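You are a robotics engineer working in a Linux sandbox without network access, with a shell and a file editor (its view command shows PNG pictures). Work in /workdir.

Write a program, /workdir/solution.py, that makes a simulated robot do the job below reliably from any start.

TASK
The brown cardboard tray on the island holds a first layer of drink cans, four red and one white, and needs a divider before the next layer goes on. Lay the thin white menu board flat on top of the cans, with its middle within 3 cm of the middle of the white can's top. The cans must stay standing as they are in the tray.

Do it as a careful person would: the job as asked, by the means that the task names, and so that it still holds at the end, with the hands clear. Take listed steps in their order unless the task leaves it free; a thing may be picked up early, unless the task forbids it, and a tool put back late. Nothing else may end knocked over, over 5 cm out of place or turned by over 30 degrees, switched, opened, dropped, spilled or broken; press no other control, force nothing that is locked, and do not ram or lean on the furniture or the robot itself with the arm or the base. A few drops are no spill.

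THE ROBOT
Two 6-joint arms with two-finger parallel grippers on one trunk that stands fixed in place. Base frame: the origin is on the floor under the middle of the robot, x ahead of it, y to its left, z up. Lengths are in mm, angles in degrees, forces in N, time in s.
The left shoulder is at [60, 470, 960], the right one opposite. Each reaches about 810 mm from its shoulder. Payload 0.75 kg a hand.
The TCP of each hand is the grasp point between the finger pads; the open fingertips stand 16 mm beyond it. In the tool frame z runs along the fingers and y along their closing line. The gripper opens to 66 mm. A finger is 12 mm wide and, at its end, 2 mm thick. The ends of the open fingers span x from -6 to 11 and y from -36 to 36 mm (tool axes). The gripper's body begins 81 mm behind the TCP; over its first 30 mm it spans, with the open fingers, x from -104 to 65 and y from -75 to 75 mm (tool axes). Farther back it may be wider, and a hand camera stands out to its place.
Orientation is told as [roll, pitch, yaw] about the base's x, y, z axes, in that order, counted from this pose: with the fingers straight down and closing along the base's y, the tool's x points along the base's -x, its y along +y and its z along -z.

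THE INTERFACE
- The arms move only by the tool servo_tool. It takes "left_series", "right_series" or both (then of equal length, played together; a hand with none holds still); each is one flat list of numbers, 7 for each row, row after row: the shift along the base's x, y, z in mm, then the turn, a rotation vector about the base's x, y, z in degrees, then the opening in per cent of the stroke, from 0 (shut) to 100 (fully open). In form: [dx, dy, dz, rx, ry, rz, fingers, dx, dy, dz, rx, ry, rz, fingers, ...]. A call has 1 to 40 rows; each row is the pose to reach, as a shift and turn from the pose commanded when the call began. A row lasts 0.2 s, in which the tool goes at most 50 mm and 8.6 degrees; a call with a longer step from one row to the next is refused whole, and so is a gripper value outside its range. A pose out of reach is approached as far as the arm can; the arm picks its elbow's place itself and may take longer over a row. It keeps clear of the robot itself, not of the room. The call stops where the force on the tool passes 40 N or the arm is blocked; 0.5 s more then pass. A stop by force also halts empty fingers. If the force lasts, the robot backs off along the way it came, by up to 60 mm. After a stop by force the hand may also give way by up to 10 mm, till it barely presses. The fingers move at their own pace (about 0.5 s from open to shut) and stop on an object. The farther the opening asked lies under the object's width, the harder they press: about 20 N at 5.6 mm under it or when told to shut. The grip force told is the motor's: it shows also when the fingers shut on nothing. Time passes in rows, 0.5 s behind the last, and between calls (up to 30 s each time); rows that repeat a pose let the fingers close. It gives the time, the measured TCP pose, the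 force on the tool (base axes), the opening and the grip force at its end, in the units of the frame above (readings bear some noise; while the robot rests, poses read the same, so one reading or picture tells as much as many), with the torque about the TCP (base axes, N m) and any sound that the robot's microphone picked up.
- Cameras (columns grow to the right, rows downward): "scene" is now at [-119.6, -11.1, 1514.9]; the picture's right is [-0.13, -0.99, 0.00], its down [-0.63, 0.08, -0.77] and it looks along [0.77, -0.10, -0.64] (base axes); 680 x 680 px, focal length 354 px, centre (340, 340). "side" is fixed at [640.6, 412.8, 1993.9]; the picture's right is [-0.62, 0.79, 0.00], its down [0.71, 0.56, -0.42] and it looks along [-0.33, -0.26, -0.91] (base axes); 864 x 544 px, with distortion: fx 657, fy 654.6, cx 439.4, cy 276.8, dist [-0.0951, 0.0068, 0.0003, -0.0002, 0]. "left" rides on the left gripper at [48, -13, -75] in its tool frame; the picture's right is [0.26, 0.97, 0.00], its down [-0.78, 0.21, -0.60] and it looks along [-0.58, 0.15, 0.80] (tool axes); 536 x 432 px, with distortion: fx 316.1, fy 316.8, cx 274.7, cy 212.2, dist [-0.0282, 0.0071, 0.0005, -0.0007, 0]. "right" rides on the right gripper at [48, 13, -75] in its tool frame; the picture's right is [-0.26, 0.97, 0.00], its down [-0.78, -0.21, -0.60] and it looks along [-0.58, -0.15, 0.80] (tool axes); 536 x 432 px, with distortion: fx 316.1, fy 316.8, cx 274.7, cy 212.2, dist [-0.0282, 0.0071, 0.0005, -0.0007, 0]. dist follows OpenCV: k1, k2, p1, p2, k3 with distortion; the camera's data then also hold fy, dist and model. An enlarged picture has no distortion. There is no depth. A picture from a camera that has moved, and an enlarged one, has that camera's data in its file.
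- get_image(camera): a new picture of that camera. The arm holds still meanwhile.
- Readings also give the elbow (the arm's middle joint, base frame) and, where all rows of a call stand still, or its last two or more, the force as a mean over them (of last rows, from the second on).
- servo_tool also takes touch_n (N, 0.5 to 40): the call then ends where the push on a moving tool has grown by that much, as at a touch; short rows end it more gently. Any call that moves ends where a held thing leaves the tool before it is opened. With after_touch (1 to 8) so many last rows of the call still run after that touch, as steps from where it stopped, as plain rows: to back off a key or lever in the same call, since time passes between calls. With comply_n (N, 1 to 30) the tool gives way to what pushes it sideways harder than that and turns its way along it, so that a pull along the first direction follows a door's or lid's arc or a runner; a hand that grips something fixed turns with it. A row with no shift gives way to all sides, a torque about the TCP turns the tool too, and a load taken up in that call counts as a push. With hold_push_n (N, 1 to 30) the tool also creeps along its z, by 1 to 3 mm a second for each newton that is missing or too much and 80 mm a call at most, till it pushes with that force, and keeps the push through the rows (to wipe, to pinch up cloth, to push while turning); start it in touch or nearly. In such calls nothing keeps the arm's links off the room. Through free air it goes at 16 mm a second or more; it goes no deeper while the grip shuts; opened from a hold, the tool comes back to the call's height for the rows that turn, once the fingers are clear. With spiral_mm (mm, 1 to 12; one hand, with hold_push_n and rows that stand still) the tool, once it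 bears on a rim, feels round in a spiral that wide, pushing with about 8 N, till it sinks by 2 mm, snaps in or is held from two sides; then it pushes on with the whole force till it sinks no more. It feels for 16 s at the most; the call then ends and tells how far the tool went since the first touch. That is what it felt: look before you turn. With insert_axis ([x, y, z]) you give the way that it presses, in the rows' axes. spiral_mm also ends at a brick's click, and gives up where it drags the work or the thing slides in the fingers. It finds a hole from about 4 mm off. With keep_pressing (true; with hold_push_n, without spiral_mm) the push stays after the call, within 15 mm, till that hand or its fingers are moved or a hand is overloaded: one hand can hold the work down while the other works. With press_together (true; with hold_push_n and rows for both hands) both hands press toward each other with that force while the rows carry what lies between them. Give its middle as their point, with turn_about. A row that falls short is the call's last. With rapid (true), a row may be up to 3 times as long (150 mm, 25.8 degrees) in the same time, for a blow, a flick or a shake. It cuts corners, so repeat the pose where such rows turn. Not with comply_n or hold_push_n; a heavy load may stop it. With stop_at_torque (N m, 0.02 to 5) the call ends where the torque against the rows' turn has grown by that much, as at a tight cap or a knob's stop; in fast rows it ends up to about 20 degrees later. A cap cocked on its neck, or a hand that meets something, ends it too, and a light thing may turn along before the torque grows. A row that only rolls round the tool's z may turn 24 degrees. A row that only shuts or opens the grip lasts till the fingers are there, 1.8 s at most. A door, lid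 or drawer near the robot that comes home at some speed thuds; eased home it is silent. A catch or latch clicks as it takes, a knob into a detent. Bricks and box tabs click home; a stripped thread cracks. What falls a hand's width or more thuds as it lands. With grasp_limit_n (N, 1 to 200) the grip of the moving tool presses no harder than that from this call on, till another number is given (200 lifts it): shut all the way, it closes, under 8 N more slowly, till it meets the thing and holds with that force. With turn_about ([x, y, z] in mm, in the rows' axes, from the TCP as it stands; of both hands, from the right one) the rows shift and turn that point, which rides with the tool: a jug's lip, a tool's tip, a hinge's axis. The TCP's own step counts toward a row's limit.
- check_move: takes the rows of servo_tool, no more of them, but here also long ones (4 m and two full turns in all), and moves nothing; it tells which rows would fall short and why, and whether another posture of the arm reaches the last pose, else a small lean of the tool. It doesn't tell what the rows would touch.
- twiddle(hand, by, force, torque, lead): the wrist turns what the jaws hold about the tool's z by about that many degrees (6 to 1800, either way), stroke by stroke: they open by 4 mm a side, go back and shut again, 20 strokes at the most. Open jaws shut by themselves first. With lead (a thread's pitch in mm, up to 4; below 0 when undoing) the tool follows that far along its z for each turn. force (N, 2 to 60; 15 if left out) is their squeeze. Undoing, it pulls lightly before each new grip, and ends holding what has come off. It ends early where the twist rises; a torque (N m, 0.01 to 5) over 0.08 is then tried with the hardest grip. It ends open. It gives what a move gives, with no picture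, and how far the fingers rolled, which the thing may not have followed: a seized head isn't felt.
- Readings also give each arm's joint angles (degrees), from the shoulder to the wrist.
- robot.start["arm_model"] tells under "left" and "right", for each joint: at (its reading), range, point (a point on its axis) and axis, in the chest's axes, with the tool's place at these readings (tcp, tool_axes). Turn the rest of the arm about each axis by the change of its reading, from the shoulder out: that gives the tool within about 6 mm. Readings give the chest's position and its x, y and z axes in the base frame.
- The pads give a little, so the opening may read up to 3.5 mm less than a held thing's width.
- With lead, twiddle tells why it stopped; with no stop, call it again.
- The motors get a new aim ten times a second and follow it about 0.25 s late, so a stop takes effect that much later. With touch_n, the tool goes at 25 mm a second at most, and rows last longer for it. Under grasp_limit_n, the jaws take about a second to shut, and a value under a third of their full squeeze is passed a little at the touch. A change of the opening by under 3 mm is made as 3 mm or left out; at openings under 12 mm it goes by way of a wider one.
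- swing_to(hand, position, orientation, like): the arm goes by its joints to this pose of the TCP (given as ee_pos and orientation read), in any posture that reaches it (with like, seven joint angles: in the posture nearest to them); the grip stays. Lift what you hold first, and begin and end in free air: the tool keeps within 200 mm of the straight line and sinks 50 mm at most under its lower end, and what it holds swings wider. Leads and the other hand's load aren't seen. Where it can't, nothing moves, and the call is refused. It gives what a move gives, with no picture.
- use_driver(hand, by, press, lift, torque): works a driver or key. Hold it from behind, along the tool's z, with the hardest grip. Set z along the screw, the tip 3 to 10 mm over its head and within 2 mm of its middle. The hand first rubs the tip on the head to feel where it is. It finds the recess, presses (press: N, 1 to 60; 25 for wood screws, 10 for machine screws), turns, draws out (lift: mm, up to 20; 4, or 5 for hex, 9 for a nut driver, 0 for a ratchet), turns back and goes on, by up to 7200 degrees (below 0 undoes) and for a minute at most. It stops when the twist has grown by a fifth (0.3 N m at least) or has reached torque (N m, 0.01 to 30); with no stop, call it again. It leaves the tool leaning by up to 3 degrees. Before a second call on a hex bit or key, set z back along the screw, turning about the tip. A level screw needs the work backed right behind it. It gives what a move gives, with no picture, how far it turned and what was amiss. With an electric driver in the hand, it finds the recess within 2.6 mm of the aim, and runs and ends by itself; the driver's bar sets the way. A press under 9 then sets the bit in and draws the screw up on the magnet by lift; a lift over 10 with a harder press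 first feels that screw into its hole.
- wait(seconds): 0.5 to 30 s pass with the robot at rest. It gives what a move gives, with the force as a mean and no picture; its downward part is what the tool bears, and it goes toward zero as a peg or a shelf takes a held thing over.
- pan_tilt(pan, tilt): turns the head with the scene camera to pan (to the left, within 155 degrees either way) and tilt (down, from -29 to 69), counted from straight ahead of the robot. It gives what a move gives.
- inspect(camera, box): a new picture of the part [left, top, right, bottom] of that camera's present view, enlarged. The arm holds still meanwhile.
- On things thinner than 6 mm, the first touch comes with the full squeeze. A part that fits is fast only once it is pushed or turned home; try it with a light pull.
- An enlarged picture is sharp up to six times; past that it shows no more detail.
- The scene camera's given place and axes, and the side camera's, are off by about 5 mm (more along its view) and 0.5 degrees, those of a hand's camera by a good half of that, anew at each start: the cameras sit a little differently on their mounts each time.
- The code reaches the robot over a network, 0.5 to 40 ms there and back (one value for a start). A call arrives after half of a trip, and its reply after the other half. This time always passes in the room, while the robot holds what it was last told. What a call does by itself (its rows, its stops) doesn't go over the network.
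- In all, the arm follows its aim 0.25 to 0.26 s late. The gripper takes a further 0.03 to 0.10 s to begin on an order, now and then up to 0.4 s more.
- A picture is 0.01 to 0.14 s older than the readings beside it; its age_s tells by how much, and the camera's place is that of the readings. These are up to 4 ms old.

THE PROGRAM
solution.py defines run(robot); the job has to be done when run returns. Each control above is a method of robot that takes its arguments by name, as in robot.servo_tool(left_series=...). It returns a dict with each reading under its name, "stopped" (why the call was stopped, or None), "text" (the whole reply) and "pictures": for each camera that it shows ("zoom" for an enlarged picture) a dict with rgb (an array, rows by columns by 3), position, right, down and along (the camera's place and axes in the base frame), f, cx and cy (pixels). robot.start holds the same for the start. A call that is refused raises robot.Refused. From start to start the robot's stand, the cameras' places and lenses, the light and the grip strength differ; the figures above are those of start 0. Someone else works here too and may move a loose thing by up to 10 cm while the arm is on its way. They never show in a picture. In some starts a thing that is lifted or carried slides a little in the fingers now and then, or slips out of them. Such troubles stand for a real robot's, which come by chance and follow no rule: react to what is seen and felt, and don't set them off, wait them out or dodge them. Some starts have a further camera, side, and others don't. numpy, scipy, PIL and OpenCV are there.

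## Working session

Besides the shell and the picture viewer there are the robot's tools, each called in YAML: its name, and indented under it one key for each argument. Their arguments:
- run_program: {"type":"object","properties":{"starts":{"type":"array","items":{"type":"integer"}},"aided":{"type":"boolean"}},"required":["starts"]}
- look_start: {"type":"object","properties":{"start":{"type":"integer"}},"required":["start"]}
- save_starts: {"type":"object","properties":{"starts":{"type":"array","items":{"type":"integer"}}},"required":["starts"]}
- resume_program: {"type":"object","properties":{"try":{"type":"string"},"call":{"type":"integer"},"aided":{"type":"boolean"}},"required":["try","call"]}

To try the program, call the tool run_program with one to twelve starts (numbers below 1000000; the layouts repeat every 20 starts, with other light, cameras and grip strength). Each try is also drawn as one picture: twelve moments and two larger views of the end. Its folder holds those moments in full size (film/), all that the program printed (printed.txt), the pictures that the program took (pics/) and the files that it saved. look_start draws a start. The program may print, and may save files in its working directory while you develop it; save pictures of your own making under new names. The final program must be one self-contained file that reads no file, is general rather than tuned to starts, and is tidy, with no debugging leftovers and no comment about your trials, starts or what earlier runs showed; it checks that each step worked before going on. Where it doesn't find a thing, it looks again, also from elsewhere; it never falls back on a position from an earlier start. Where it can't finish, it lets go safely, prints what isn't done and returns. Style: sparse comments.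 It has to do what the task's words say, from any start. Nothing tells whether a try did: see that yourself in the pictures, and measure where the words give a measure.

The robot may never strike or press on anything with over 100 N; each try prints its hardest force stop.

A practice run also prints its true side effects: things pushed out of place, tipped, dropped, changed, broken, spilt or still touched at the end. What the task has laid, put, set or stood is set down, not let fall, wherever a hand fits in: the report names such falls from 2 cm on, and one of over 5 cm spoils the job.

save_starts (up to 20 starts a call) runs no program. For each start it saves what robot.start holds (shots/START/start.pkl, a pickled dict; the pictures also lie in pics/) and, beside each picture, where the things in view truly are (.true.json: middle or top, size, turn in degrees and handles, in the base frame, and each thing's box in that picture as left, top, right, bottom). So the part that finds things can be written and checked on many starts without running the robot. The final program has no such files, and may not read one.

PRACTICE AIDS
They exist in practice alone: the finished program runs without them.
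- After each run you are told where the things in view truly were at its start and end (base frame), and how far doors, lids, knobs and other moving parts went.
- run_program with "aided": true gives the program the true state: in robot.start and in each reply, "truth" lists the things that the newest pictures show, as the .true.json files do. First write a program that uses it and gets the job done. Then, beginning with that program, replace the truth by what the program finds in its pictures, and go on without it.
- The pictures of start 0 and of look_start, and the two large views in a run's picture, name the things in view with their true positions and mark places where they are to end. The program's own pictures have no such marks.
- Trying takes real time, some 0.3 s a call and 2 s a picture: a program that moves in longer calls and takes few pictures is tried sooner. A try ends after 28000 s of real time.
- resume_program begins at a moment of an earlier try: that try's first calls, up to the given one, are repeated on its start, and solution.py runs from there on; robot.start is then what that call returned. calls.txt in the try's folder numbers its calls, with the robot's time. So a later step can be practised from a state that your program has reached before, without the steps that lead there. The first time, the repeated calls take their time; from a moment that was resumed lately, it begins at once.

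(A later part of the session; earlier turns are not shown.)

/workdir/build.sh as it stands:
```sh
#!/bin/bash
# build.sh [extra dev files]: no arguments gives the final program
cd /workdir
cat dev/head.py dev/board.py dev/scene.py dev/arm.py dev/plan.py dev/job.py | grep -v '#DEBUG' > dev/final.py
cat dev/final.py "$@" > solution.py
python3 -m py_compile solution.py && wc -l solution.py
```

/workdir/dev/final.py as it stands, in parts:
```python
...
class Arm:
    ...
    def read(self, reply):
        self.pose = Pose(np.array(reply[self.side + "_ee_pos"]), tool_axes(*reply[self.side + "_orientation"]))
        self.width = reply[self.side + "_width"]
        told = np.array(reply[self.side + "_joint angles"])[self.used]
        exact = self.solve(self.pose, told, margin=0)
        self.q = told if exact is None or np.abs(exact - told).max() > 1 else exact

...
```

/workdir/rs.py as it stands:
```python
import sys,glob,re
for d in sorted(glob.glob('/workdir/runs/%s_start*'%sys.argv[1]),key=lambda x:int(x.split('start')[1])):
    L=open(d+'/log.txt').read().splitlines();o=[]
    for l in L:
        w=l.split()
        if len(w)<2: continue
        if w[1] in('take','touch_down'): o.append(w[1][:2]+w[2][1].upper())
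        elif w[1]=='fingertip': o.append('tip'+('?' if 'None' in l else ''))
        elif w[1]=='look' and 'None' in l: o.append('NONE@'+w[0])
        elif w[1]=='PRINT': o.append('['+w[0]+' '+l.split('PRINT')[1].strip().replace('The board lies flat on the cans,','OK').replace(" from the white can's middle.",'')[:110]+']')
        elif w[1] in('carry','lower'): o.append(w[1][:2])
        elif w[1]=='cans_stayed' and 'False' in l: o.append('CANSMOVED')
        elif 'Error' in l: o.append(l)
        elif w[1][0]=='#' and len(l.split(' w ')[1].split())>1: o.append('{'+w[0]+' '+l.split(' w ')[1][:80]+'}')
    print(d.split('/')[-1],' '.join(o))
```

run_program:
  starts: [43,44,45,46,47,48,49,50]
  aided: true

```text
start 43: the program ran to its end; ended at 170 s after 118 calls; force stops 0; side effects: none; picture: runs/016_start43/film.png
truly, at the start (base frame, mm): magnetic menu board middle [460.0, 130.0, 922.0], turned -90.0 degrees; soda can middle [440.0, -120.0, 985.0], turned -90.0 degrees; soda can middle [385.0, -45.0, 985.0], turned -90.0 degrees; soda can middle [385.0, -195.0, 985.0], turned -90.0 degrees; spoon middle [344.0, 335.0, 1021.0], turned -132.0 degrees; spoon middle [352.0, 345.0, 1020.0], turned -132.0 degrees; cardboard tray middle [440.0, -120.0, 955.0], turned -90.0 degrees; soda can middle [495.0, -45.0, 985.0], turned -90.0 degrees; spoon middle [384.0, 380.0, 1015.0], turned -132.0 degrees; spoon middle [389.0, 385.0, 1016.0], turned -132.0 degrees; soda can middle [495.0, -195.0, 985.0], turned -90.0 degrees; fork middle [322.0, 395.0, 1015.0], turned 48.0 degrees; fork middle [325.0, 399.0, 1015.0], turned 48.0 degrees; cutlery caddy middle [355.0, 390.0, 994.0], turned -42.0 degrees; fork middle [358.0, 436.0, 1020.0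], turned 48.0 degrees
truly, at the end (base frame, mm): magnetic menu board middle [437.0, -119.0, 1048.0], turned -104.0 degrees; soda can middle [440.0, -120.0, 985.0], turned -90.0 degrees; fork middle [325.0, 399.0, 1015.0], turned 48.0 degrees; fork middle [322.0, 395.0, 1015.0], turned 48.0 degrees; fork middle [358.0, 436.0, 1020.0], turned 48.0 degrees; spoon middle [352.0, 345.0, 1020.0], turned -132.0 degrees; spoon middle [344.0, 335.0, 1021.0], turned -132.0 degrees; spoon middle [389.0, 385.0, 1016.0], turned -132.0 degrees; spoon middle [384.0, 380.0, 1015.0], turned -132.0 degrees; cutlery caddy middle [355.0, 390.0, 994.0], turned -42.0 degrees; soda can middle [385.0, -195.0, 985.0], turned -90.0 degrees
Looking again: the left arm was stopped: test: left the tool.
The board lies flat on the cans, 4 mm from the white can's middle.

start 44: the program ran to its end; ended at 154 s after 97 calls; force stops 0; side effects: none; picture: runs/016_start44/film.png
truly, at the start (base frame, mm): magnetic menu board middle [560.0, 80.0, 922.0], turned -90.0 degrees; soda can middle [540.0, -170.0, 985.0], turned -90.0 degrees; spoon middle [444.0, 285.0, 1021.0], turned -132.0 degrees; spoon middle [453.0, 294.0, 1020.0], turned -132.0 degrees; soda can middle [485.0, -95.0, 985.0], turned -90.0 degrees; fork middle [422.0, 345.0, 1015.0], turned 48.0 degrees; fork middle [425.0, 348.0, 1015.0], turned 48.0 degrees; soda can middle [485.0, -245.0, 985.0], turned -90.0 degrees; spoon middle [484.0, 330.0, 1015.0], turned -132.0 degrees; spoon middle [489.0, 335.0, 1016.0], turned -132.0 degrees; cutlery caddy middle [455.0, 340.0, 994.0], turned -42.0 degrees; fork middle [458.0, 386.0, 1020.0], turned 48.0 degrees; fork middle [466.0, 394.0,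 1020.0], turned 47.0 degrees; cardboard tray middle [540.0, -170.0, 955.0], turned -90.0 degrees; soda can middle [595.0, -95.0, 985.0], turned -90.0 degrees; soda can middle [595.0, -245.0, 985.0], turned -90.0 degrees
truly, at the end (base frame, mm): magnetic menu board middle [537.0, -173.0, 1048.0], turned -98.0 degrees; soda can middle [540.0, -170.0, 985.0], turned -90.0 degrees; fork middle [422.0, 345.0, 1015.0], turned 48.0 degrees; fork middle [425.0, 348.0, 1015.0], turned 48.0 degrees; fork middle [458.0, 386.0, 1019.0], turned 48.0 degrees; fork middle [466.0, 394.0, 1020.0], turned 47.0 degrees; spoon middle [444.0, 285.0, 1021.0], turned -132.0 degrees; spoon middle [453.0, 295.0, 1020.0], turned -132.0 degrees; spoon middle [484.0, 330.0, 1015.0], turned -132.0 degrees; spoon middle [489.0, 335.0, 1016.0], turned -132.0 degrees; cutlery caddy middle [455.0, 340.0, 994.0], turned -42.0 degrees; soda can middle [485.0, -245.0, 985.0], turned -90.0 degrees
Looking again: the right arm was stopped: test: left the tool.
The board lies flat on the cans, 3 mm from the white can's middle.

start 45: the program ran to its end; ended at 147 s after 108 calls; force stops 0; side effects: none; picture: runs/016_start45/film.png
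truly, at the start (base frame, mm): magnetic menu board middle [560.0, 180.0, 922.0], turned -90.0 degrees; soda can middle [540.0, -70.0, 985.0], turned -90.0 degrees; soda can middle [485.0, -145.0, 985.0], turned -90.0 degrees; soda can middle [485.0, 5.0, 985.0], turned -90.0 degrees; fork middle [458.0, 486.0, 1020.0], turned 48.0 degrees; fork middle [466.0, 494.0, 1020.0], turned 47.0 degrees; fork middle [425.0, 449.0, 1015.0], turned 48.0 degrees; fork middle [422.0, 445.0, 1015.0], turned 48.0 degrees; cardboard tray middle [540.0, -70.0, 955.0], turned -90.0 degrees; cutlery caddy middle [455.0, 440.0, 994.0], turned -42.0 degrees; soda can middle [595.0, -145.0, 985.0], turned -90.0 degrees; spoon middle [489.0, 435.0, 1016.0], turned -132.0 degrees; spoon middle [484.0, 430.0, 1015.0], turned -132.0 degrees; spoon middle [452.0, 395.0, 1020.0], turned -132.0 degrees; spoon middle [444.0, 385.0, 1021.0], turned -132.0 degrees; soda can middle [595.0, 5.0, 985.0], turned -90.0 degrees
truly, at the end (base frame, mm): magnetic menu board middle [541.0, -64.0, 1048.0], turned -114.0 degrees; soda can middle [540.0, -70.0, 985.0], turned -90.0 degrees; fork middle [422.0, 445.0, 1015.0], turned 48.0 degrees; fork middle [425.0, 449.0, 1015.0], turned 48.0 degrees; spoon middle [444.0, 385.0, 1021.0], turned -132.0 degrees; spoon middle [452.0, 395.0, 1020.0], turned -132.0 degrees; fork middle [458.0, 486.0, 1020.0], turned 48.0 degrees; fork middle [466.0, 494.0, 1020.0], turned 47.0 degrees; spoon middle [484.0, 430.0, 1015.0], turned -132.0 degrees; spoon middle [489.0, 435.0, 1016.0], turned -132.0 degrees; cutlery caddy middle [455.0, 440.0, 994.0], turned -42.0 degrees
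truly, parts that move: island top near drawer slides from 0 (shut) to 390 (open) mm: 0 at the start, 0 to 0 on the way, 0 at the end
Looking again: the left arm was stopped: test: left the tool.
The board lies flat on the cans, 6 mm from the white can's middle.

start 46: the program ran to its end; ended at 165 s after 112 calls; force stops 0; side effects: none; picture: runs/016_start46/film.png
truly, at the start (base frame, mm): magnetic menu board middle [510.0, 180.0, 922.0], turned -90.0 degrees; soda can middle [490.0, -70.0, 985.0], turned -90.0 degrees; soda can middle [435.0, -145.0, 985.0], turned -90.0 degrees; soda can middle [435.0, 5.0, 985.0], turned -90.0 degrees; cardboard tray middle [490.0, -70.0, 955.0], turned -90.0 degrees; spoon middle [394.0, 385.0, 1021.0], turned -132.0 degrees; soda can middle [545.0, -145.0, 985.0], turned -90.0 degrees; soda can middle [545.0, 5.0, 985.0], turned -90.0 degrees; spoon middle [402.0, 395.0, 1020.0], turned -132.0 degrees; spoon middle [434.0, 430.0, 1015.0], turned -132.0 degrees; fork middle [372.0, 445.0, 1015.0], turned 48.0 degrees; spoon middle [439.0, 435.0, 1016.0], turned -132.0 degrees; cutlery caddy middle [405.0, 440.0, 994.0], turned -42.0 degrees; fork middle [408.0, 486.0, 1020.0], turned 48.0 degrees; fork middle [416.0, 494.0, 1020.0], turned 47.0 degrees
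truly, at the end (base frame, mm): magnetic menu board middle [490.0, -67.0, 1048.0], turned -94.0 degrees; soda can middle [490.0, -70.0, 985.0], turned -90.0 degrees; fork middle [372.0, 445.0, 1015.0], turned 48.0 degrees; fork middle [375.0, 449.0, 1015.0], turned 48.0 degrees; spoon middle [394.0, 385.0, 1021.0], turned -132.0 degrees; spoon middle [402.0, 395.0, 1020.0], turned -132.0 degrees; fork middle [408.0, 486.0, 1020.0], turned 48.0 degrees; fork middle [416.0, 494.0, 1020.0], turned 47.0 degrees; spoon middle [434.0, 430.0, 1015.0], turned -132.0 degrees; spoon middle [439.0, 435.0, 1016.0], turned -132.0 degrees; cutlery caddy middle [405.0, 440.0, 994.0], turned -42.0 degrees
Looking again: the right arm was stopped: test: left the tool.
The board lies flat on the cans, 3 mm from the white can's middle.

start 47: the program ran to its end; ended at 90 s after 53 calls; force stops 0; side effects: none; picture: runs/016_start47/film.png
truly, at the start (base frame, mm): magnetic menu board middle [460.0, 130.0, 922.0], turned -90.0 degrees; soda can middle [440.0, -120.0, 985.0], turned -90.0 degrees; soda can middle [385.0, -45.0, 985.0], turned -90.0 degrees; soda can middle [385.0, -195.0, 985.0], turned -90.0 degrees; spoon middle [344.0, 335.0, 1021.0], turned -132.0 degrees; cardboard tray middle [440.0, -120.0, 955.0], turned -90.0 degrees; spoon middle [353.0, 345.0, 1020.0], turned -132.0 degrees; soda can middle [495.0, -45.0, 985.0], turned -90.0 degrees; soda can middle [495.0, -195.0, 985.0], turned -90.0 degrees; spoon middle [384.0, 380.0, 1015.0], turned -132.0 degrees; spoon middle [389.0, 385.0, 1016.0], turned -132.0 degrees; fork middle [322.0, 395.0, 1015.0], turned 48.0 degrees; fork middle [325.0, 399.0, 1015.0], turned 48.0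 degrees; cutlery caddy middle [355.0, 390.0, 994.0], turned -42.0 degrees; fork middle [358.0, 436.0, 1020.0], turned 48.0 degrees; fork middle [366.0, 444.0, 1020.0], turned 47.0 degrees
truly, at the end (base frame, mm): magnetic menu board middle [439.0, -121.0, 1048.0], turned -86.0 degrees; soda can middle [440.0, -120.0, 985.0], turned -90.0 degrees; fork middle [325.0, 399.0, 1015.0], turned 48.0 degrees; fork middle [322.0, 395.0, 1015.0], turned 48.0 degrees; fork middle [358.0, 436.0, 1020.0], turned 48.0 degrees; fork middle [366.0, 444.0, 1020.0], turned 47.0 degrees; spoon middle [353.0, 345.0, 1020.0], turned -132.0 degrees; spoon middle [344.0, 335.0, 1021.0], turned -132.0 degrees; spoon middle [389.0, 385.0, 1016.0], turned -132.0 degrees; spoon middle [384.0, 380.0, 1015.0], turned -132.0 degrees; cutlery caddy middle [355.0, 390.0, 994.0], turned -42.0 degrees; soda can middle [385.0, -195.0, 985.0], turned -90.0 degrees
Looking again: the left arm was stopped: test: left the tool.
The board lies flat on the cans, 1 mm from the white can's middle.

start 48: the program ran to its end; ended at 169 s after 119 calls; force stops 0; side effects: none; picture: runs/016_start48/film.png
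truly, at the start (base frame, mm): magnetic menu board middle [560.0, 80.0, 922.0], turned -90.0 degrees; soda can middle [540.0, -170.0, 985.0], turned -90.0 degrees; soda can middle [485.0, -245.0, 985.0], turned -90.0 degrees; soda can middle [485.0, -95.0, 985.0], turned -90.0 degrees; spoon middle [444.0, 285.0, 1021.0], turned -132.0 degrees; spoon middle [453.0, 294.0, 1020.0], turned -132.0 degrees; fork middle [422.0, 345.0, 1015.0], turned 48.0 degrees; fork middle [425.0, 348.0, 1015.0], turned 48.0 degrees; spoon middle [484.0, 330.0, 1015.0], turned -132.0 degrees; cardboard tray middle [540.0, -170.0, 955.0], turned -90.0 degrees; spoon middle [489.0, 335.0, 1016.0], turned -132.0 degrees; soda can middle [595.0, -245.0, 985.0], turned -90.0 degrees; cutlery caddy middle [455.0, 340.0, 994.0], turned -42.0 degrees; soda can middle [595.0, -95.0, 985.0], turned -90.0 degrees; fork middle [458.0, 386.0, 1020.0], turned 48.0 degrees; fork middle [466.0, 394.0, 1020.0], turned 47.0 degrees
truly, at the end (base frame, mm): magnetic menu board middle [537.0, -172.0, 1048.0], turned -91.0 degrees; soda can middle [540.0, -170.0, 985.0], turned -90.0 degrees; fork middle [422.0, 345.0, 1015.0], turned 48.0 degrees; fork middle [425.0, 348.0, 1015.0], turned 48.0 degrees; fork middle [458.0, 386.0, 1020.0], turned 48.0 degrees; fork middle [466.0, 394.0, 1020.0], turned 47.0 degrees; spoon middle [444.0, 285.0, 1021.0], turned -132.0 degrees; spoon middle [453.0, 295.0, 1020.0], turned -132.0 degrees; spoon middle [484.0, 330.0, 1015.0], turned -132.0 degrees; spoon middle [489.0, 335.0, 1016.0], turned -132.0 degrees; cutlery caddy middle [455.0, 340.0, 994.0], turned -42.0 degrees; soda can middle [485.0, -245.0, 985.0], turned -90.0 degrees
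Looking again: the right arm was stopped: test: left the tool.
The board lies flat on the cans, 4 mm from the white can's middle.

start 49: the program ran to its end; ended at 135 s after 89 calls; force stops 0; side effects: none; picture: runs/016_start49/film.png
truly, at the start (base frame, mm): magnetic menu board middle [560.0, 180.0, 922.0], turned -90.0 degrees; soda can middle [540.0, -70.0, 985.0], turned -90.0 degrees; soda can middle [485.0, -145.0, 985.0], turned -90.0 degrees; soda can middle [485.0, 5.0, 985.0], turned -90.0 degrees; fork middle [458.0, 486.0, 1020.0], turned 48.0 degrees; fork middle [466.0, 494.0, 1020.0], turned 47.0 degrees; fork middle [425.0, 448.0, 1015.0], turned 48.0 degrees; fork middle [422.0, 445.0, 1015.0], turned 48.0 degrees; cardboard tray middle [540.0, -70.0, 955.0], turned -90.0 degrees; soda can middle [595.0, -145.0, 985.0], turned -90.0 degrees; cutlery caddy middle [455.0, 440.0, 994.0], turned -42.0 degrees; spoon middle [489.0, 435.0, 1016.0], turned -132.0 degrees; spoon middle [484.0, 430.0, 1015.0], turned -132.0 degrees; spoon middle [453.0, 394.0, 1020.0], turned -132.0 degrees; spoon middle [444.0, 385.0, 1021.0], turned -132.0 degrees; soda can middle [595.0, 5.0, 985.0], turned -90.0 degrees
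truly, at the end (base frame, mm): magnetic menu board middle [537.0, -71.0, 1048.0], turned -90.0 degrees; soda can middle [540.0, -70.0, 985.0], turned -90.0 degrees; fork middle [422.0, 445.0, 1015.0], turned 48.0 degrees; fork middle [425.0, 448.0, 1015.0], turned 48.0 degrees; spoon middle [444.0, 385.0, 1021.0], turned -132.0 degrees; spoon middle [453.0, 394.0, 1020.0], turned -132.0 degrees; fork middle [458.0, 486.0, 1020.0], turned 48.0 degrees; fork middle [466.0, 494.0, 1020.0], turned 47.0 degrees; spoon middle [484.0, 430.0, 1015.0], turned -132.0 degrees; spoon middle [489.0, 435.0, 1016.0], turned -132.0 degrees; cutlery caddy middle [455.0, 440.0, 994.0], turned -42.0 degrees
truly, parts that move: island top near drawer slides from 0 (shut) to 390 (open) mm: 0 at the start, 0 to 0 on the way, 0 at the end
Looking again: the right arm was stopped: test: left the tool.
The board lies flat on the cans, 4 mm from the white can's middle.

start 50: the program ran to its end; ended at 84 s after 55 calls; force stops 0; side effects: none; picture: runs/016_start50/film.png
truly, at the start (base frame, mm): magnetic menu board middle [510.0, 180.0, 922.0], turned -90.0 degrees; soda can middle [490.0, -70.0, 985.0], turned -90.0 degrees; soda can middle [435.0, -145.0, 985.0], turned -90.0 degrees; soda can middle [435.0, 5.0, 985.0], turned -90.0 degrees; cardboard tray middle [490.0, -70.0, 955.0], turned -90.0 degrees; spoon middle [394.0, 385.0, 1021.0], turned -132.0 degrees; spoon middle [402.0, 395.0, 1020.0], turned -132.0 degrees; soda can middle [545.0, -145.0, 985.0], turned -90.0 degrees; soda can middle [545.0, 5.0, 985.0], turned -90.0 degrees; spoon middle [434.0, 430.0, 1015.0], turned -132.0 degrees; fork middle [372.0, 445.0, 1015.0],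 turned 48.0 degrees; spoon middle [439.0, 435.0, 1016.0], turned -132.0 degrees; fork middle [375.0, 449.0, 1015.0], turned 48.0 degrees; cutlery caddy middle [405.0, 440.0, 994.0], turned -42.0 degrees; fork middle [408.0, 486.0, 1020.0], turned 48.0 degrees; fork middle [416.0, 494.0, 1020.0], turned 47.0 degrees
truly, at the end (base frame, mm): magnetic menu board middle [492.0, -69.0, 1048.0], turned -114.0 degrees; soda can middle [490.0, -70.0, 985.0], turned -90.0 degrees; fork middle [372.0, 445.0, 1015.0], turned 48.0 degrees; fork middle [375.0, 449.0, 1015.0], turned 48.0 degrees; spoon middle [394.0, 385.0, 1021.0], turned -132.0 degrees; spoon middle [402.0, 395.0, 1020.0], turned -132.0 degrees; fork middle [408.0, 486.0, 1020.0], turned 48.0 degrees; fork middle [416.0, 494.0, 1020.0], turned 47.0 degrees; spoon middle [434.0, 430.0, 1015.0], turned -132.0 degrees; spoon middle [439.0, 435.0, 1016.0], turned -132.0 degrees; cutlery caddy middle [405.0, 440.0, 994.0], turned -42.0 degrees
Looking again: the board slipped out of the fingers.
The board lies flat on the cans, 2 mm from the white can's middle.
```

```bash
cd /workdir && python3 rs.py 016 | cut -c1-260; echo; for s in 50 47; do echo == $s; awk '/ lower /{f=1} f' runs/016_start$s/log.txt | grep -v find_clutter | cut -c1-150 | head -26; done; python3 - <<'E'
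import glob,re,numpy as np
for f in sorted(glob.glob('/workdir/runs/016_*/log.txt')):
    F=[(np.linalg.norm(np.array(m.split(),float))) for m in re.findall(r'F \[(.*?)\]',open(f).read())]
    print(f.split('/')[-2], round(max(F)), end='; ')
E
```

```text
016_start43 toL taL tip tip [59.6 slip after rows 36] ca ca lo {97.5 3.5   ["row 2 (row 2: the arm would meet the robot's body; short by 5.0 mm and 0} {101.3 54.1   ["row 1 (row 1: the arm would meet the robot's body; short by 5.0 mm and } {102.0 54.1   ["row 
016_start44 toL taR tip [53.5 slip after rows 32] ca [69.7 Looking again: the right arm was stopped: test: left the tool.] toL taR tip ca lo [153.8 OK 3 mm]
016_start45 toL taL tip [49.3 slip after rows 36] ca ca lo [90.4 Looking again: the left arm was stopped: test: left the tool.] taL tip ca lo [147.0 OK 6 mm]
016_start46 toL taR tip tip [58.2 slip after rows 32] ca ca lo [97.2 Looking again: the right arm was stopped: test: left the tool.] taL tip tip ca lo [165.2 OK 3 mm]
016_start47 toL taL tip tip [58.4 slip after rows 41] ca lo [81.3 Looking again: the left arm was stopped: test: left the tool.] [89.6 OK 1 mm]
016_start48 toL taR tip tip [59.6 slip after rows 38] ca ca lo [100.0 Looking again: the right arm was stopped: test: left the tool.] taR tip tip ca lo [169.2 OK 4 mm]
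016_start49 toL taR tip [52.0 slip after rows 30] ca [69.9 Looking again: the right arm was stopped: test: left the tool.] taR tip tip ca lo [135.2 OK 4 mm]
016_start50 toL taL tip [49.9 slip after rows 43] ca lo [76.5 Looking again: the board slipped out of the fingers.] [84.0 OK 2 mm]

== 50
 59.5 lower (left <[ 495.5  -75.  1041.2] y-23.9 t0.0>)
 60.7    #39 left 2 [ 386.   -73.4 1072.8] F [ 0.3 -3.9  4.3] w 3.1   
 60.7 look -> <[ 496.9  -76.2 1074.1] y-24.0 t0.2> 0.1s [([492.0, -72.0, 1080.0], -24.0, 0)]
 62.2    #41 left 4 [ 385.2  -71.1 1052.9] F [ 1.8 -4.5  4.8] w 3.1   
 62.2 look -> <[ 496.   -75.  1054.6] y-24.3 t0.1> 0.2s [([491.0, -71.0, 1061.0], -24.0, 0)]
 63.1    #43 left 1 [ 385.5  -70.2 1048.2] F [-0.2  5.9  1.8] w 3.1   
 65.8    #44 left 6 [ 326.2  -68.1 1030.9] F [  4.8 -23.7  -4.7] w 66.0   
 67.5    #45 left 4 [ 325.9  -67.7 1033.7] F [  3.4 -20.6  -0.1] w 3.0   
 69.0    #46 left 5 [ 325.8  -67.5 1033.9] F [  3.6 -18.4   0.6] w 3.0   
 69.0 look -> <[ 494.3  -72.9 1050.9] y-24.0 t5.3> 0.3s [([491.0, -69.0, 1056.0], -24.0, 6)]
 69.0 let_go (left)
 71.7    #48 left 5 [ 325.8  -67.4 1033.9] F [-0.1  0.9 -0.7] w 53.9   
 72.7    #49 left 2 [ 310.9  -65.  1041.4] F [  4.7 -24.2  -3.6] w 53.9   
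 73.8    #50 left 3 [ 291.2  -62.5 1032.8] F [  1.7 -10.6   1.5] w 53.9   
 75.2    #51 left 4 [ 266.7  -62.  1028.4] F [  2.  -15.6  -1. ] w 53.9   
 76.5    #52 left 4 [ 241.6  -58.4 1025.4] F [  0.5 -22.9  -4.7] w 53.9   
 76.5 PRINT Looking again: the board slipped out of the fingers.
 76.5 park ()
 84.0    #53 left 34 [ 239.7  485.9 1222.2] F [ 7.9 -0.4 12.6] w 53.9   
 84.0 look -> <[ 495.3  -72.8 1042.5] y-23.9 t0.4> 0.1s [([492.0, -69.0, 1048.0], -24.0, 0)]
 84.0 cans False False
 84.0 cans_stayed -> True 0.0s 
 84.0 PRINT The board lies flat on the cans, 2 mm from the white can's middle.
== 47
 68.7 lower (left <[ 438.5 -121.5 1052.5] y4.9 t0.0>)
 69.6    #42 left 1 [ 329.  -108.3 1092. ] F [ 1.8 -6.1  4. ] w 3.1   
 71.7    #43 left 6 [ 270.4  -99.8 1071.3] F [  1.4 -24.6  -1.8] w 66.0   
 73.4    #44 left 4 [ 270.1  -99.3 1071.6] F [  2.3 -21.9  -2.6] w 0.0   
 74.9    #45 left 5 [ 269.7  -99.  1072.1] F [  1.5 -19.   -2.4] w 0.0   
 74.9 let_go (left)
 76.8    #46 left 5 [ 269.3  -98.7 1072.6] F [  2.2 -10.7  -4.7] w 54.1   
 77.8    #47 left 2 [ 254.4  -93.1 1083.3] F [  1.3 -25.   -3. ] w 54.1   
 78.9    #48 left 3 [ 236.   -89.8 1072.3] F [  0.5 -18.1  -0.9] w 54.1   
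 80.2    #49 left 4 [ 210.3  -85.4 1075.7] F [ -0.9 -21.5  -3.6] w 54.1   
 81.3    #50 left 3 [ 187.6  -79.  1074.5] F [ -1.8 -22.6  -2.5] w 54.1   
 81.3 PRINT Looking again: the left arm was stopped: test: left the tool.
 81.3 park ()
 89.6    #51 left 38 [ 234.9  487.  1222.2] F [-6.3 -2.8 -8.6] w 54.1   
 89.6 look -> <[ 438.  -122.9 1051.3] y4.3 t0.6> 0.3s [([439.0, -121.0, 1048.0], 4.0, 0)]
 89.6 cans False False
 89.6 cans_stayed -> True 0.0s 
 89.6 PRINT The board lies flat on the cans, 1 mm from the white can's middle.
016_start43 20; 016_start44 23; 016_start45 24; 016_start46 27; 016_start47 25; 016_start48 30; 016_start49 26; 016_start50 25; 
```

```bash
cd /workdir && ./build.sh && grep -n -i 'debug\|_Spy\|truth\|open(\|pickle\|self\.log' solution.py; grep -n '#' solution.py; awk 'length>120' solution.py | wc -l; python3 - <<'E'
import ast,re
src=open('/workdir/solution.py').read(); t=ast.parse(src)
names=[n.name for n in ast.walk(t) if isinstance(n,(ast.FunctionDef,ast.ClassDef))]+[x.id for n in t.body if isinstance(n,ast.Assign) for x in ast.walk(n.targets[0]) if isinstance(x,ast.Name)]
print('unused:',[n for n in names if len(re.findall(r'\b'+n+r'\b',src))<2])
E
md5sum solution.py
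```

```text
1043 solution.py
10:BOARD = np.array([135.0, 85.0, 2.0])  # half sizes; the yellow stripe runs along its +y side
160:    # how readily a fit shifts (mm) and turns (degrees)
324:        # cardboard beside the plain side can pass for the stripe
501:    # joint angles, alike for both arms
0
unused: ['run']
78259891451c5bf99d9fc95afe50cedd  solution.py
```

run_program:
  starts: [731,8862,14203,29944,45125,68306,90417,133588,271829,414210,577211,999992]

```text
start 731: the program ran to its end; ended at 88 s after 58 calls; force stops 0; side effects: none; picture: runs/017_start731/film.png
truly, at the start (base frame, mm): magnetic menu board middle [460.0, 130.0, 922.0], turned -90.0 degrees; soda can middle [440.0, -120.0, 985.0], turned -90.0 degrees; soda can middle [385.0, -195.0, 985.0], turned -90.0 degrees; soda can middle [385.0, -45.0, 985.0], turned -90.0 degrees; spoon middle [344.0, 335.0, 1021.0], turned -132.0 degrees; spoon middle [352.0, 345.0, 1020.0], turned -132.0 degrees; cardboard tray middle [440.0, -120.0, 955.0], turned -90.0 degrees; soda can middle [495.0, -195.0, 985.0], turned -90.0 degrees; soda can middle [495.0, -45.0, 985.0], turned -90.0 degrees; spoon middle [384.0, 380.0, 1015.0], turned -132.0 degrees; spoon middle [389.0, 385.0, 1016.0], turned -132.0 degrees; fork middle [322.0, 395.0, 1015.0], turned 48.0 degrees; fork middle [325.0, 399.0, 1015.0], turned 48.0 degrees; cutlery caddy middle [355.0, 390.0, 994.0], turned -42.0 degrees; fork middle [358.0, 436.0, 1020.0], turned 48.0 degrees; fork middle [366.0, 444.0, 1020.0], turned 47.0 degrees
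truly, at the end (base frame, mm): magnetic menu board middle [438.0, -119.0, 1048.0], turned -81.0 degrees; soda can middle [440.0, -120.0, 985.0], turned -90.0 degrees; fork middle [358.0, 436.0, 1020.0], turned 48.0 degrees; fork middle [325.0, 399.0, 1015.0], turned 48.0 degrees; fork middle [322.0, 395.0, 1015.0], turned 48.0 degrees; fork middle [366.0, 444.0, 1020.0], turned 47.0 degrees; spoon middle [352.0, 345.0, 1020.0], turned -132.0 degrees; spoon middle [344.0, 335.0, 1021.0], turned -132.0 degrees; spoon middle [389.0, 385.0, 1016.0], turned -132.0 degrees; spoon middle [384.0, 380.0, 1015.0], turned -132.0 degrees; cutlery caddy middle [355.0, 390.0, 994.0], turned -42.0 degrees; soda can middle [385.0, -195.0, 985.0], turned -90.0 degrees; soda can middle [495.0, -195.0, 985.0], turned -90.0 degrees
The board lies flat on the cans, 3 mm from the white can's middle.

start 8862: the program ran to its end; ended at 85 s after 58 calls; force stops 0; side effects: none; picture: runs/017_start8862/film.png
truly, at the start (base frame, mm): magnetic menu board middle [510.0, 180.0, 922.0], turned -90.0 degrees; soda can middle [490.0, -70.0, 985.0], turned -90.0 degrees; soda can middle [435.0, -145.0, 985.0], turned -90.0 degrees; spoon middle [394.0, 385.0, 1021.0], turned -132.0 degrees; soda can middle [435.0, 5.0, 985.0], turned -90.0 degrees; spoon middle [402.0, 395.0, 1020.0], turned -132.0 degrees; spoon middle [434.0, 430.0, 1015.0], turned -132.0 degrees; cardboard tray middle [490.0, -70.0, 955.0], turned -90.0 degrees; spoon middle [439.0, 435.0, 1016.0], turned -132.0 degrees; fork middle [372.0, 445.0, 1015.0], turned 48.0 degrees; fork middle [375.0, 449.0, 1015.0], turned 48.0 degrees; soda can middle [545.0, -145.0, 985.0], turned -90.0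 degrees; soda can middle [545.0, 5.0, 985.0], turned -90.0 degrees; cutlery caddy middle [405.0, 440.0, 994.0], turned -42.0 degrees; fork middle [408.0, 486.0, 1020.0], turned 48.0 degrees; fork middle [416.0, 494.0, 1020.0], turned 47.0 degrees
truly, at the end (base frame, mm): magnetic menu board middle [491.0, -69.0, 1048.0], turned -102.0 degrees; soda can middle [490.0, -70.0, 985.0], turned -90.0 degrees; fork middle [372.0, 445.0, 1015.0], turned 48.0 degrees; fork middle [375.0, 449.0, 1015.0], turned 48.0 degrees; spoon middle [394.0, 385.0, 1021.0], turned -132.0 degrees; spoon middle [402.0, 395.0, 1020.0], turned -132.0 degrees; fork middle [408.0, 486.0, 1020.0], turned 48.0 degrees; fork middle [416.0, 494.0, 1020.0], turned 47.0 degrees; spoon middle [434.0, 430.0, 1015.0], turned -132.0 degrees; spoon middle [439.0, 435.0, 1016.0], turned -132.0 degrees; cutlery caddy middle [405.0, 440.0, 994.0], turned -42.0 degrees
The board lies flat on the cans, 2 mm from the white can's middle.

start 14203: the program ran to its end; ended at 92 s after 61 calls; force stops 0; side effects: none; picture: runs/017_start14203/film.png
truly, at the start (base frame, mm): magnetic menu board middle [460.0, 130.0, 922.0], turned -90.0 degrees; soda can middle [440.0, -120.0, 985.0], turned -90.0 degrees; soda can middle [385.0, -45.0, 985.0], turned -90.0 degrees; soda can middle [385.0, -195.0, 985.0], turned -90.0 degrees; spoon middle [344.0, 335.0, 1021.0], turned -132.0 degrees; spoon middle [353.0, 345.0, 1020.0], turned -132.0 degrees; cardboard tray middle [440.0, -120.0, 955.0], turned -90.0 degrees; soda can middle [495.0, -45.0, 985.0], turned -90.0 degrees; spoon middle [384.0, 380.0, 1015.0], turned -132.0 degrees; soda can middle [495.0, -195.0, 985.0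], turned -90.0 degrees; spoon middle [389.0, 385.0, 1016.0], turned -132.0 degrees; fork middle [322.0, 395.0, 1015.0], turned 48.0 degrees; fork middle [325.0, 399.0, 1015.0], turned 48.0 degrees; cutlery caddy middle [355.0, 390.0, 994.0], turned -42.0 degrees; fork middle [358.0, 436.0, 1020.0], turned 48.0 degrees
truly, at the end (base frame, mm): magnetic menu board middle [439.0, -119.0, 1048.0], turned -85.0 degrees; soda can middle [440.0, -120.0, 985.0], turned -90.0 degrees; fork middle [358.0, 436.0, 1020.0], turned 48.0 degrees; fork middle [325.0, 399.0, 1015.0], turned 48.0 degrees; fork middle [322.0, 395.0, 1015.0], turned 48.0 degrees; fork middle [366.0, 444.0, 1020.0], turned 47.0 degrees; spoon middle [353.0, 345.0, 1020.0], turned -132.0 degrees; spoon middle [344.0, 335.0, 1021.0], turned -132.0 degrees; spoon middle [389.0, 385.0, 1016.0], turned -132.0 degrees; spoon middle [384.0, 380.0, 1015.0], turned -132.0 degrees; cutlery caddy middle [355.0, 390.0, 994.0], turned -42.0 degrees; soda can middle [385.0, -195.0, 985.0], turned -90.0 degrees
The board lies flat on the cans, 2 mm from the white can's middle.

start 29944: the program ran to its end; ended at 85 s after 55 calls; force stops 0; side effects: none; picture: runs/017_start29944/film.png
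truly, at the start (base frame, mm): magnetic menu board middle [560.0, 80.0, 922.0], turned -90.0 degrees; soda can middle [540.0, -170.0, 985.0], turned -90.0 degrees; soda can middle [485.0, -245.0, 985.0], turned -90.0 degrees; soda can middle [485.0, -95.0, 985.0], turned -90.0 degrees; spoon middle [444.0, 285.0, 1021.0], turned -132.0 degrees; spoon middle [452.0, 295.0, 1020.0], turned -132.0 degrees; fork middle [422.0, 345.0, 1015.0], turned 48.0 degrees; fork middle [425.0, 349.0, 1015.0], turned 48.0 degrees; spoon middle [484.0, 330.0, 1015.0], turned -132.0 degrees; cardboard tray middle [540.0, -170.0, 955.0], turned -90.0 degrees; spoon middle [489.0, 335.0, 1016.0], turned -132.0 degrees; cutlery caddy middle [455.0, 340.0, 994.0], turned -42.0 degrees; soda can middle [595.0, -245.0, 985.0], turned -90.0 degrees; soda can middle [595.0, -95.0, 985.0], turned -90.0 degrees; fork middle [458.0, 386.0, 1020.0], turned 48.0 degrees; fork middle [466.0, 394.0, 1020.0], turned 47.0 degrees
truly, at the end (base frame, mm): magnetic menu board middle [537.0, -171.0, 1048.0], turned -106.0 degrees; soda can middle [540.0, -170.0, 985.0], turned -90.0 degrees; fork middle [422.0, 345.0, 1015.0], turned 48.0 degrees; fork middle [425.0, 349.0, 1015.0], turned 48.0 degrees; fork middle [458.0, 386.0, 1020.0], turned 48.0 degrees; fork middle [466.0, 394.0, 1020.0], turned 47.0 degrees; spoon middle [444.0, 285.0, 1021.0], turned -132.0 degrees; spoon middle [452.0, 295.0, 1020.0], turned -132.0 degrees; spoon middle [484.0, 330.0, 1015.0], turned -132.0 degrees; spoon middle [489.0, 335.0, 1016.0], turned -132.0 degrees; cutlery caddy middle [455.0, 340.0, 994.0], turned -42.0 degrees; soda can middle [485.0, -245.0, 985.0], turned -90.0 degrees
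The board lies flat on the cans, 3 mm from the white can's middle.

start 45125: the program ran to its end; ended at 85 s after 61 calls; force stops 0; side effects: none; picture: runs/017_start45125/film.png
truly, at the start (base frame, mm): magnetic menu board middle [560.0, 180.0, 922.0], turned -90.0 degrees; soda can middle [540.0, -70.0, 985.0], turned -90.0 degrees; spoon middle [444.0, 385.0, 1021.0], turned -132.0 degrees; soda can middle [485.0, -145.0, 985.0], turned -90.0 degrees; spoon middle [452.0, 395.0, 1020.0], turned -132.0 degrees; soda can middle [485.0, 5.0, 985.0], turned -90.0 degrees; fork middle [422.0, 445.0, 1015.0], turned 48.0 degrees; spoon middle [484.0, 430.0, 1015.0], turned -132.0 degrees; fork middle [425.0, 449.0, 1015.0], turned 48.0 degrees; spoon middle [489.0, 435.0, 1016.0], turned -132.0 degrees; cardboard tray middle [540.0, -70.0, 955.0], turned -90.0 degrees; cutlery caddy middle [455.0, 440.0, 994.0], turned -42.0 degrees; fork middle [458.0, 486.0, 1020.0], turned 48.0 degrees; soda can middle [595.0, -145.0, 985.0], turned -90.0 degrees; soda can middle [595.0, 5.0, 985.0], turned -90.0 degrees; fork middle [466.0, 494.0, 1020.0], turned 47.0 degrees
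truly, at the end (base frame, mm): magnetic menu board middle [540.0, -70.0, 1048.0], turned -101.0 degrees; soda can middle [540.0, -70.0, 985.0], turned -90.0 degrees; fork middle [422.0, 445.0, 1015.0], turned 48.0 degrees; fork middle [425.0, 449.0, 1015.0], turned 48.0 degrees; spoon middle [444.0, 385.0, 1021.0], turned -132.0 degrees; spoon middle [452.0, 395.0, 1020.0], turned -132.0 degrees; fork middle [458.0, 486.0, 1020.0], turned 48.0 degrees; fork middle [466.0, 494.0, 1020.0], turned 47.0 degrees; spoon middle [484.0, 430.0, 1015.0], turned -132.0 degrees; spoon middle [489.0, 435.0, 1016.0], turned -132.0 degrees; cutlery caddy middle [455.0, 440.0, 994.0], turned -42.0 degrees
truly, parts that move: island top near drawer slides from 0 (shut) to 390 (open) mm: 0 at the start, 0 to 0 on the way, 0 at the end
The board lies flat on the cans, 2 mm from the white can's middle.

start 68306: the program ran to its end; ended at 79 s after 54 calls; force stops 0; side effects: none; picture: runs/017_start68306/film.png
truly, at the start (base frame, mm): magnetic menu board middle [510.0, 180.0, 922.0], turned -90.0 degrees; soda can middle [490.0, -70.0, 985.0], turned -90.0 degrees; soda can middle [435.0, -145.0, 985.0], turned -90.0 degrees; soda can middle [435.0, 5.0, 985.0], turned -90.0 degrees; spoon middle [394.0, 385.0, 1021.0], turned -132.0 degrees; spoon middle [402.0, 395.0, 1020.0], turned -132.0 degrees; spoon middle [434.0, 430.0, 1015.0], turned -132.0 degrees; cardboard tray middle [490.0, -70.0, 955.0], turned -90.0 degrees; spoon middle [439.0, 435.0, 1016.0], turned -132.0 degrees; fork middle [372.0, 445.0, 1015.0], turned 48.0 degrees; fork middle [375.0, 449.0, 1015.0], turned 48.0 degrees; soda can middle [545.0, -145.0, 985.0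], turned -90.0 degrees; soda can middle [545.0, 5.0, 985.0], turned -90.0 degrees; cutlery caddy middle [405.0, 440.0, 994.0], turned -42.0 degrees; fork middle [408.0, 486.0, 1020.0], turned 48.0 degrees; fork middle [416.0, 494.0, 1020.0], turned 47.0 degrees
truly, at the end (base frame, mm): magnetic menu board middle [491.0, -70.0, 1048.0], turned -94.0 degrees; soda can middle [490.0, -70.0, 985.0], turned -90.0 degrees; fork middle [372.0, 445.0, 1015.0], turned 48.0 degrees; fork middle [375.0, 449.0, 1015.0], turned 48.0 degrees; spoon middle [394.0, 385.0, 1021.0], turned -132.0 degrees; spoon middle [402.0, 395.0, 1020.0], turned -132.0 degrees; fork middle [408.0, 486.0, 1020.0], turned 48.0 degrees; fork middle [416.0, 494.0, 1020.0], turned 47.0 degrees; spoon middle [434.0, 430.0, 1015.0], turned -132.0 degrees; spoon middle [439.0, 435.0, 1016.0], turned -132.0 degrees; cutlery caddy middle [405.0, 440.0, 994.0], turned -42.0 degrees
The board lies flat on the cans, 1 mm from the white can's middle.

start 90417: the program ran to its end; ended at 98 s after 62 calls; force stops 0; side effects: none; picture: runs/017_start90417/film.png
truly, at the start (base frame, mm): magnetic menu board middle [460.0, 130.0, 922.0], turned -90.0 degrees; soda can middle [440.0, -120.0, 985.0], turned -90.0 degrees; soda can middle [385.0, -45.0, 985.0], turned -90.0 degrees; soda can middle [385.0, -195.0, 985.0], turned -90.0 degrees; spoon middle [344.0, 335.0, 1021.0], turned -132.0 degrees; spoon middle [353.0, 345.0, 1020.0], turned -132.0 degrees; cardboard tray middle [440.0, -120.0, 955.0], turned -90.0 degrees; soda can middle [495.0, -45.0, 985.0], turned -90.0 degrees; soda can middle [495.0, -195.0, 985.0], turned -90.0 degrees; spoon middle [384.0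, 380.0, 1015.0], turned -132.0 degrees; spoon middle [389.0, 385.0, 1016.0], turned -132.0 degrees; fork middle [322.0, 395.0, 1015.0], turned 48.0 degrees; cutlery caddy middle [355.0, 390.0, 994.0], turned -42.0 degrees
truly, at the end (base frame, mm): magnetic menu board middle [439.0, -122.0, 1048.0], turned -79.0 degrees; soda can middle [440.0, -120.0, 985.0], turned -90.0 degrees; fork middle [358.0, 436.0, 1020.0], turned 48.0 degrees; fork middle [325.0, 399.0, 1015.0], turned 48.0 degrees; fork middle [322.0, 395.0, 1015.0], turned 48.0 degrees; fork middle [366.0, 444.0, 1020.0], turned 47.0 degrees; spoon middle [353.0, 345.0, 1020.0], turned -132.0 degrees; spoon middle [344.0, 335.0, 1021.0], turned -132.0 degrees; spoon middle [389.0, 385.0, 1016.0], turned -132.0 degrees; spoon middle [384.0, 380.0, 1015.0], turned -132.0 degrees; cutlery caddy middle [355.0, 390.0, 994.0], turned -42.0 degrees; soda can middle [385.0, -195.0, 985.0], turned -90.0 degrees
The board lies flat on the cans, 3 mm from the white can's middle.

start 133588: the program ran to its end; ended at 84 s after 62 calls; force stops 1, the hardest at 40 N; side effects: menu board on the floor; menu board was dropped, not set down; picture: runs/017_start133588/film.png
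truly, at the start (base frame, mm): magnetic menu board middle [560.0, 80.0, 922.0], turned -90.0 degrees; soda can middle [540.0, -170.0, 985.0], turned -90.0 degrees; soda can middle [485.0, -245.0, 985.0], turned -90.0 degrees; spoon middle [444.0, 285.0, 1021.0], turned -132.0 degrees; soda can middle [485.0, -95.0, 985.0], turned -90.0 degrees; spoon middle [452.0, 295.0, 1020.0], turned -132.0 degrees; fork middle [422.0, 345.0, 1015.0], turned 48.0 degrees; fork middle [425.0, 349.0, 1015.0], turned 48.0 degrees; spoon middle [484.0, 330.0, 1015.0], turned -132.0 degrees; spoon middle [489.0, 335.0, 1016.0], turned -132.0 degrees; cardboard tray middle [540.0, -170.0, 955.0], turned -90.0 degrees; cutlery caddy middle [455.0, 340.0, 994.0], turned -42.0 degrees; soda can middle [595.0, -245.0, 985.0], turned -90.0 degrees; fork middle [458.0, 386.0, 1020.0], turned 48.0 degrees; soda can middle [595.0, -95.0, 985.0], turned -90.0 degrees; fork middle [466.0, 394.0, 1020.0], turned 47.0 degrees
truly, at the end (base frame, mm): magnetic menu board middle [230.0, 127.0, 40.0], turned -136.0 degrees; soda can middle [540.0, -170.0, 985.0], turned -90.0 degrees; fork middle [422.0, 345.0, 1015.0], turned 48.0 degrees; fork middle [425.0, 349.0, 1015.0], turned 48.0 degrees; fork middle [458.0, 386.0, 1020.0], turned 48.0 degrees; fork middle [466.0, 394.0, 1020.0], turned 47.0 degrees; spoon middle [444.0, 285.0, 1021.0], turned -132.0 degrees; spoon middle [452.0, 295.0, 1020.0], turned -132.0 degrees; spoon middle [484.0, 330.0, 1015.0], turned -132.0 degrees; spoon middle [489.0, 335.0, 1016.0], turned -132.0 degrees; cutlery caddy middle [455.0, 340.0, 994.0], turned -42.0 degrees; soda can middle [485.0, -245.0, 985.0], turned -90.0 degrees
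Looking again: the right arm was stopped: stopped in row 3 (right hand): the force on the tool passed its limit at 40 N (the readings are from after the stop); the commanded pose is now the measured one.
Not done: the board does not lie centred on the cans, as the menu board cannot be found.

start 271829: the program ran to its end; ended at 87 s after 60 calls; force stops 0; side effects: none; picture: runs/017_start271829/film.png
truly, at the start (base frame, mm): magnetic menu board middle [560.0, 180.0, 922.0], turned -90.0 degrees; soda can middle [540.0, -70.0, 985.0], turned -90.0 degrees; spoon middle [444.0, 385.0, 1021.0], turned -132.0 degrees; soda can middle [485.0, -145.0, 985.0], turned -90.0 degrees; spoon middle [453.0, 394.0, 1020.0], turned -132.0 degrees; soda can middle [485.0, 5.0, 985.0], turned -90.0 degrees; spoon middle [484.0, 430.0, 1015.0], turned -132.0 degrees; fork middle [422.0, 445.0, 1015.0], turned 48.0 degrees; fork middle [425.0, 448.0, 1015.0], turned 48.0 degrees; spoon middle [489.0, 435.0, 1016.0], turned -132.0 degrees; cardboard tray middle [540.0, -70.0, 955.0], turned -90.0 degrees; cutlery caddy middle [455.0, 440.0, 994.0], turned -42.0 degrees; soda can middle [595.0, -145.0, 985.0], turned -90.0 degrees; fork middle [458.0, 486.0, 1020.0], turned 48.0 degrees; soda can middle [595.0, 5.0, 985.0], turned -90.0 degrees; fork middle [466.0, 494.0, 1020.0], turned 47.0 degrees
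truly, at the end (base frame, mm): magnetic menu board middle [538.0, -70.0, 1048.0], turned -112.0 degrees; soda can middle [540.0, -70.0, 985.0], turned -90.0 degrees; fork middle [422.0, 445.0, 1015.0], turned 48.0 degrees; fork middle [425.0, 448.0, 1015.0], turned 48.0 degrees; spoon middle [444.0, 385.0, 1021.0], turned -132.0 degrees; spoon middle [453.0, 394.0, 1020.0], turned -132.0 degrees; fork middle [458.0, 486.0, 1020.0], turned 48.0 degrees; fork middle [466.0, 494.0, 1020.0], turned 47.0 degrees; spoon middle [484.0, 430.0, 1015.0], turned -132.0 degrees; spoon middle [489.0, 435.0, 1016.0], turned -132.0 degrees; cutlery caddy middle [455.0, 440.0, 994.0], turned -42.0 degrees
truly, parts that move: island top near drawer slides from 0 (shut) to 390 (open) mm: 0 at the start, 0 to 0 on the way, 0 at the end
The board lies flat on the cans, 1 mm from the white can's middle.

start 414210: the program ran to its end; ended at 81 s after 54 calls; force stops 0; side effects: none; picture: runs/017_start414210/film.png
truly, at the start (base frame, mm): magnetic menu board middle [510.0, 180.0, 922.0], turned -90.0 degrees; soda can middle [490.0, -70.0, 985.0], turned -90.0 degrees; soda can middle [435.0, -145.0, 985.0], turned -90.0 degrees; spoon middle [394.0, 385.0, 1021.0], turned -132.0 degrees; spoon middle [403.0, 395.0, 1020.0], turned -132.0 degrees; soda can middle [435.0, 5.0, 985.0], turned -90.0 degrees; spoon middle [434.0, 430.0, 1015.0], turned -132.0 degrees; spoon middle [439.0, 435.0, 1016.0], turned -132.0 degrees; fork middle [372.0, 445.0, 1015.0], turned 48.0 degrees; fork middle [375.0, 448.0, 1015.0], turned 48.0 degrees; cardboard tray middle [490.0, -70.0, 955.0], turned -90.0 degrees; soda can middle [545.0, -145.0, 985.0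], turned -90.0 degrees; cutlery caddy middle [405.0, 440.0, 994.0], turned -42.0 degrees; soda can middle [545.0, 5.0, 985.0], turned -90.0 degrees; fork middle [408.0, 486.0, 1020.0], turned 48.0 degrees
truly, at the end (base frame, mm): magnetic menu board middle [492.0, -70.0, 1048.0], turned -94.0 degrees; soda can middle [490.0, -70.0, 985.0], turned -90.0 degrees; fork middle [372.0, 445.0, 1015.0], turned 48.0 degrees; fork middle [375.0, 448.0, 1015.0], turned 48.0 degrees; spoon middle [394.0, 385.0, 1021.0], turned -132.0 degrees; spoon middle [403.0, 395.0, 1020.0], turned -132.0 degrees; fork middle [408.0, 486.0, 1020.0], turned 48.0 degrees; spoon middle [434.0, 430.0, 1015.0], turned -132.0 degrees; spoon middle [439.0, 435.0, 1016.0], turned -132.0 degrees; cutlery caddy middle [405.0, 440.0, 994.0], turned -42.0 degrees
The board lies flat on the cans, 1 mm from the white can's middle.

start 577211: the program ran to its end; ended at 89 s after 60 calls; force stops 0; side effects: none; picture: runs/017_start577211/film.png
truly, at the start (base frame, mm): magnetic menu board middle [460.0, 130.0, 922.0], turned -90.0 degrees; soda can middle [440.0, -120.0, 985.0], turned -90.0 degrees; soda can middle [385.0, -195.0, 985.0], turned -90.0 degrees; soda can middle [385.0, -45.0, 985.0], turned -90.0 degrees; spoon middle [344.0, 335.0, 1021.0], turned -132.0 degrees; cardboard tray middle [440.0, -120.0, 955.0], turned -90.0 degrees; spoon middle [352.0, 345.0, 1020.0], turned -132.0 degrees; soda can middle [495.0, -195.0, 985.0], turned -90.0 degrees; soda can middle [495.0, -45.0, 985.0], turned -90.0 degrees; spoon middle [384.0, 380.0, 1015.0], turned -132.0 degrees; spoon middle [389.0, 385.0, 1016.0], turned -132.0 degrees; fork middle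 [322.0, 395.0, 1015.0], turned 48.0 degrees; fork middle [325.0, 399.0, 1015.0], turned 48.0 degrees; cutlery caddy middle [355.0, 390.0, 994.0], turned -42.0 degrees; fork middle [358.0, 436.0, 1020.0], turned 48.0 degrees; fork middle [366.0, 444.0, 1020.0], turned 47.0 degrees
truly, at the end (base frame, mm): magnetic menu board middle [440.0, -116.0, 1048.0], turned -86.0 degrees; soda can middle [440.0, -120.0, 985.0], turned -90.0 degrees; fork middle [358.0, 436.0, 1020.0], turned 48.0 degrees; fork middle [325.0, 399.0, 1015.0], turned 48.0 degrees; fork middle [322.0, 395.0, 1015.0], turned 48.0 degrees; fork middle [366.0, 444.0, 1020.0], turned 47.0 degrees; spoon middle [352.0, 345.0, 1020.0], turned -132.0 degrees; spoon middle [344.0, 335.0, 1021.0], turned -132.0 degrees; spoon middle [389.0, 385.0, 1016.0], turned -132.0 degrees; spoon middle [384.0, 380.0, 1015.0], turned -132.0 degrees; cutlery caddy middle [355.0, 390.0, 994.0], turned -42.0 degrees; soda can middle [385.0, -195.0, 985.0], turned -90.0 degrees; soda can middle [495.0, -195.0, 985.0], turned -90.0 degrees
The board lies flat on the cans, 4 mm from the white can's middle.

start 999992: the program ran to its end; ended at 82 s after 58 calls; force stops 0; side effects: none; picture: runs/017_start999992/film.png
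truly, at the start (base frame, mm): magnetic menu board middle [510.0, 180.0, 922.0], turned -90.0 degrees; soda can middle [490.0, -70.0, 985.0], turned -90.0 degrees; soda can middle [435.0, -145.0, 985.0], turned -90.0 degrees; spoon middle [394.0, 385.0, 1021.0], turned -132.0 degrees; soda can middle [435.0, 5.0, 985.0], turned -90.0 degrees; spoon middle [403.0, 395.0, 1020.0], turned -132.0 degrees; spoon middle [434.0, 430.0, 1015.0], turned -132.0 degrees; spoon middle [439.0, 435.0, 1016.0], turned -132.0 degrees; cardboard tray middle [490.0, -70.0, 955.0], turned -90.0 degrees; fork middle [372.0, 445.0, 1015.0], turned 48.0 degrees; fork middle [375.0, 448.0, 1015.0], turned 48.0 degrees; soda can middle [545.0, -145.0, 985.0], turned -90.0 degrees; soda can middle [545.0, 5.0, 985.0], turned -90.0 degrees; cutlery caddy middle [405.0, 440.0, 994.0], turned -42.0 degrees; fork middle [408.0, 486.0, 1020.0], turned 48.0 degrees
truly, at the end (base frame, mm): magnetic menu board middle [490.0, -68.0, 1048.0], turned -113.0 degrees; soda can middle [490.0, -70.0, 985.0], turned -90.0 degrees; fork middle [372.0, 445.0, 1015.0], turned 48.0 degrees; fork middle [375.0, 448.0, 1015.0], turned 48.0 degrees; spoon middle [394.0, 385.0, 1021.0], turned -132.0 degrees; spoon middle [403.0, 395.0, 1020.0], turned -132.0 degrees; fork middle [408.0, 486.0, 1020.0], turned 48.0 degrees; fork middle [416.0, 494.0, 1020.0], turned 47.0 degrees; spoon middle [434.0, 430.0, 1015.0], turned -132.0 degrees; spoon middle [439.0, 435.0, 1016.0], turned -132.0 degrees; cutlery caddy middle [405.0, 440.0, 994.0], turned -42.0 degrees
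The board lies flat on the cans, 2 mm from the white can's middle.
```

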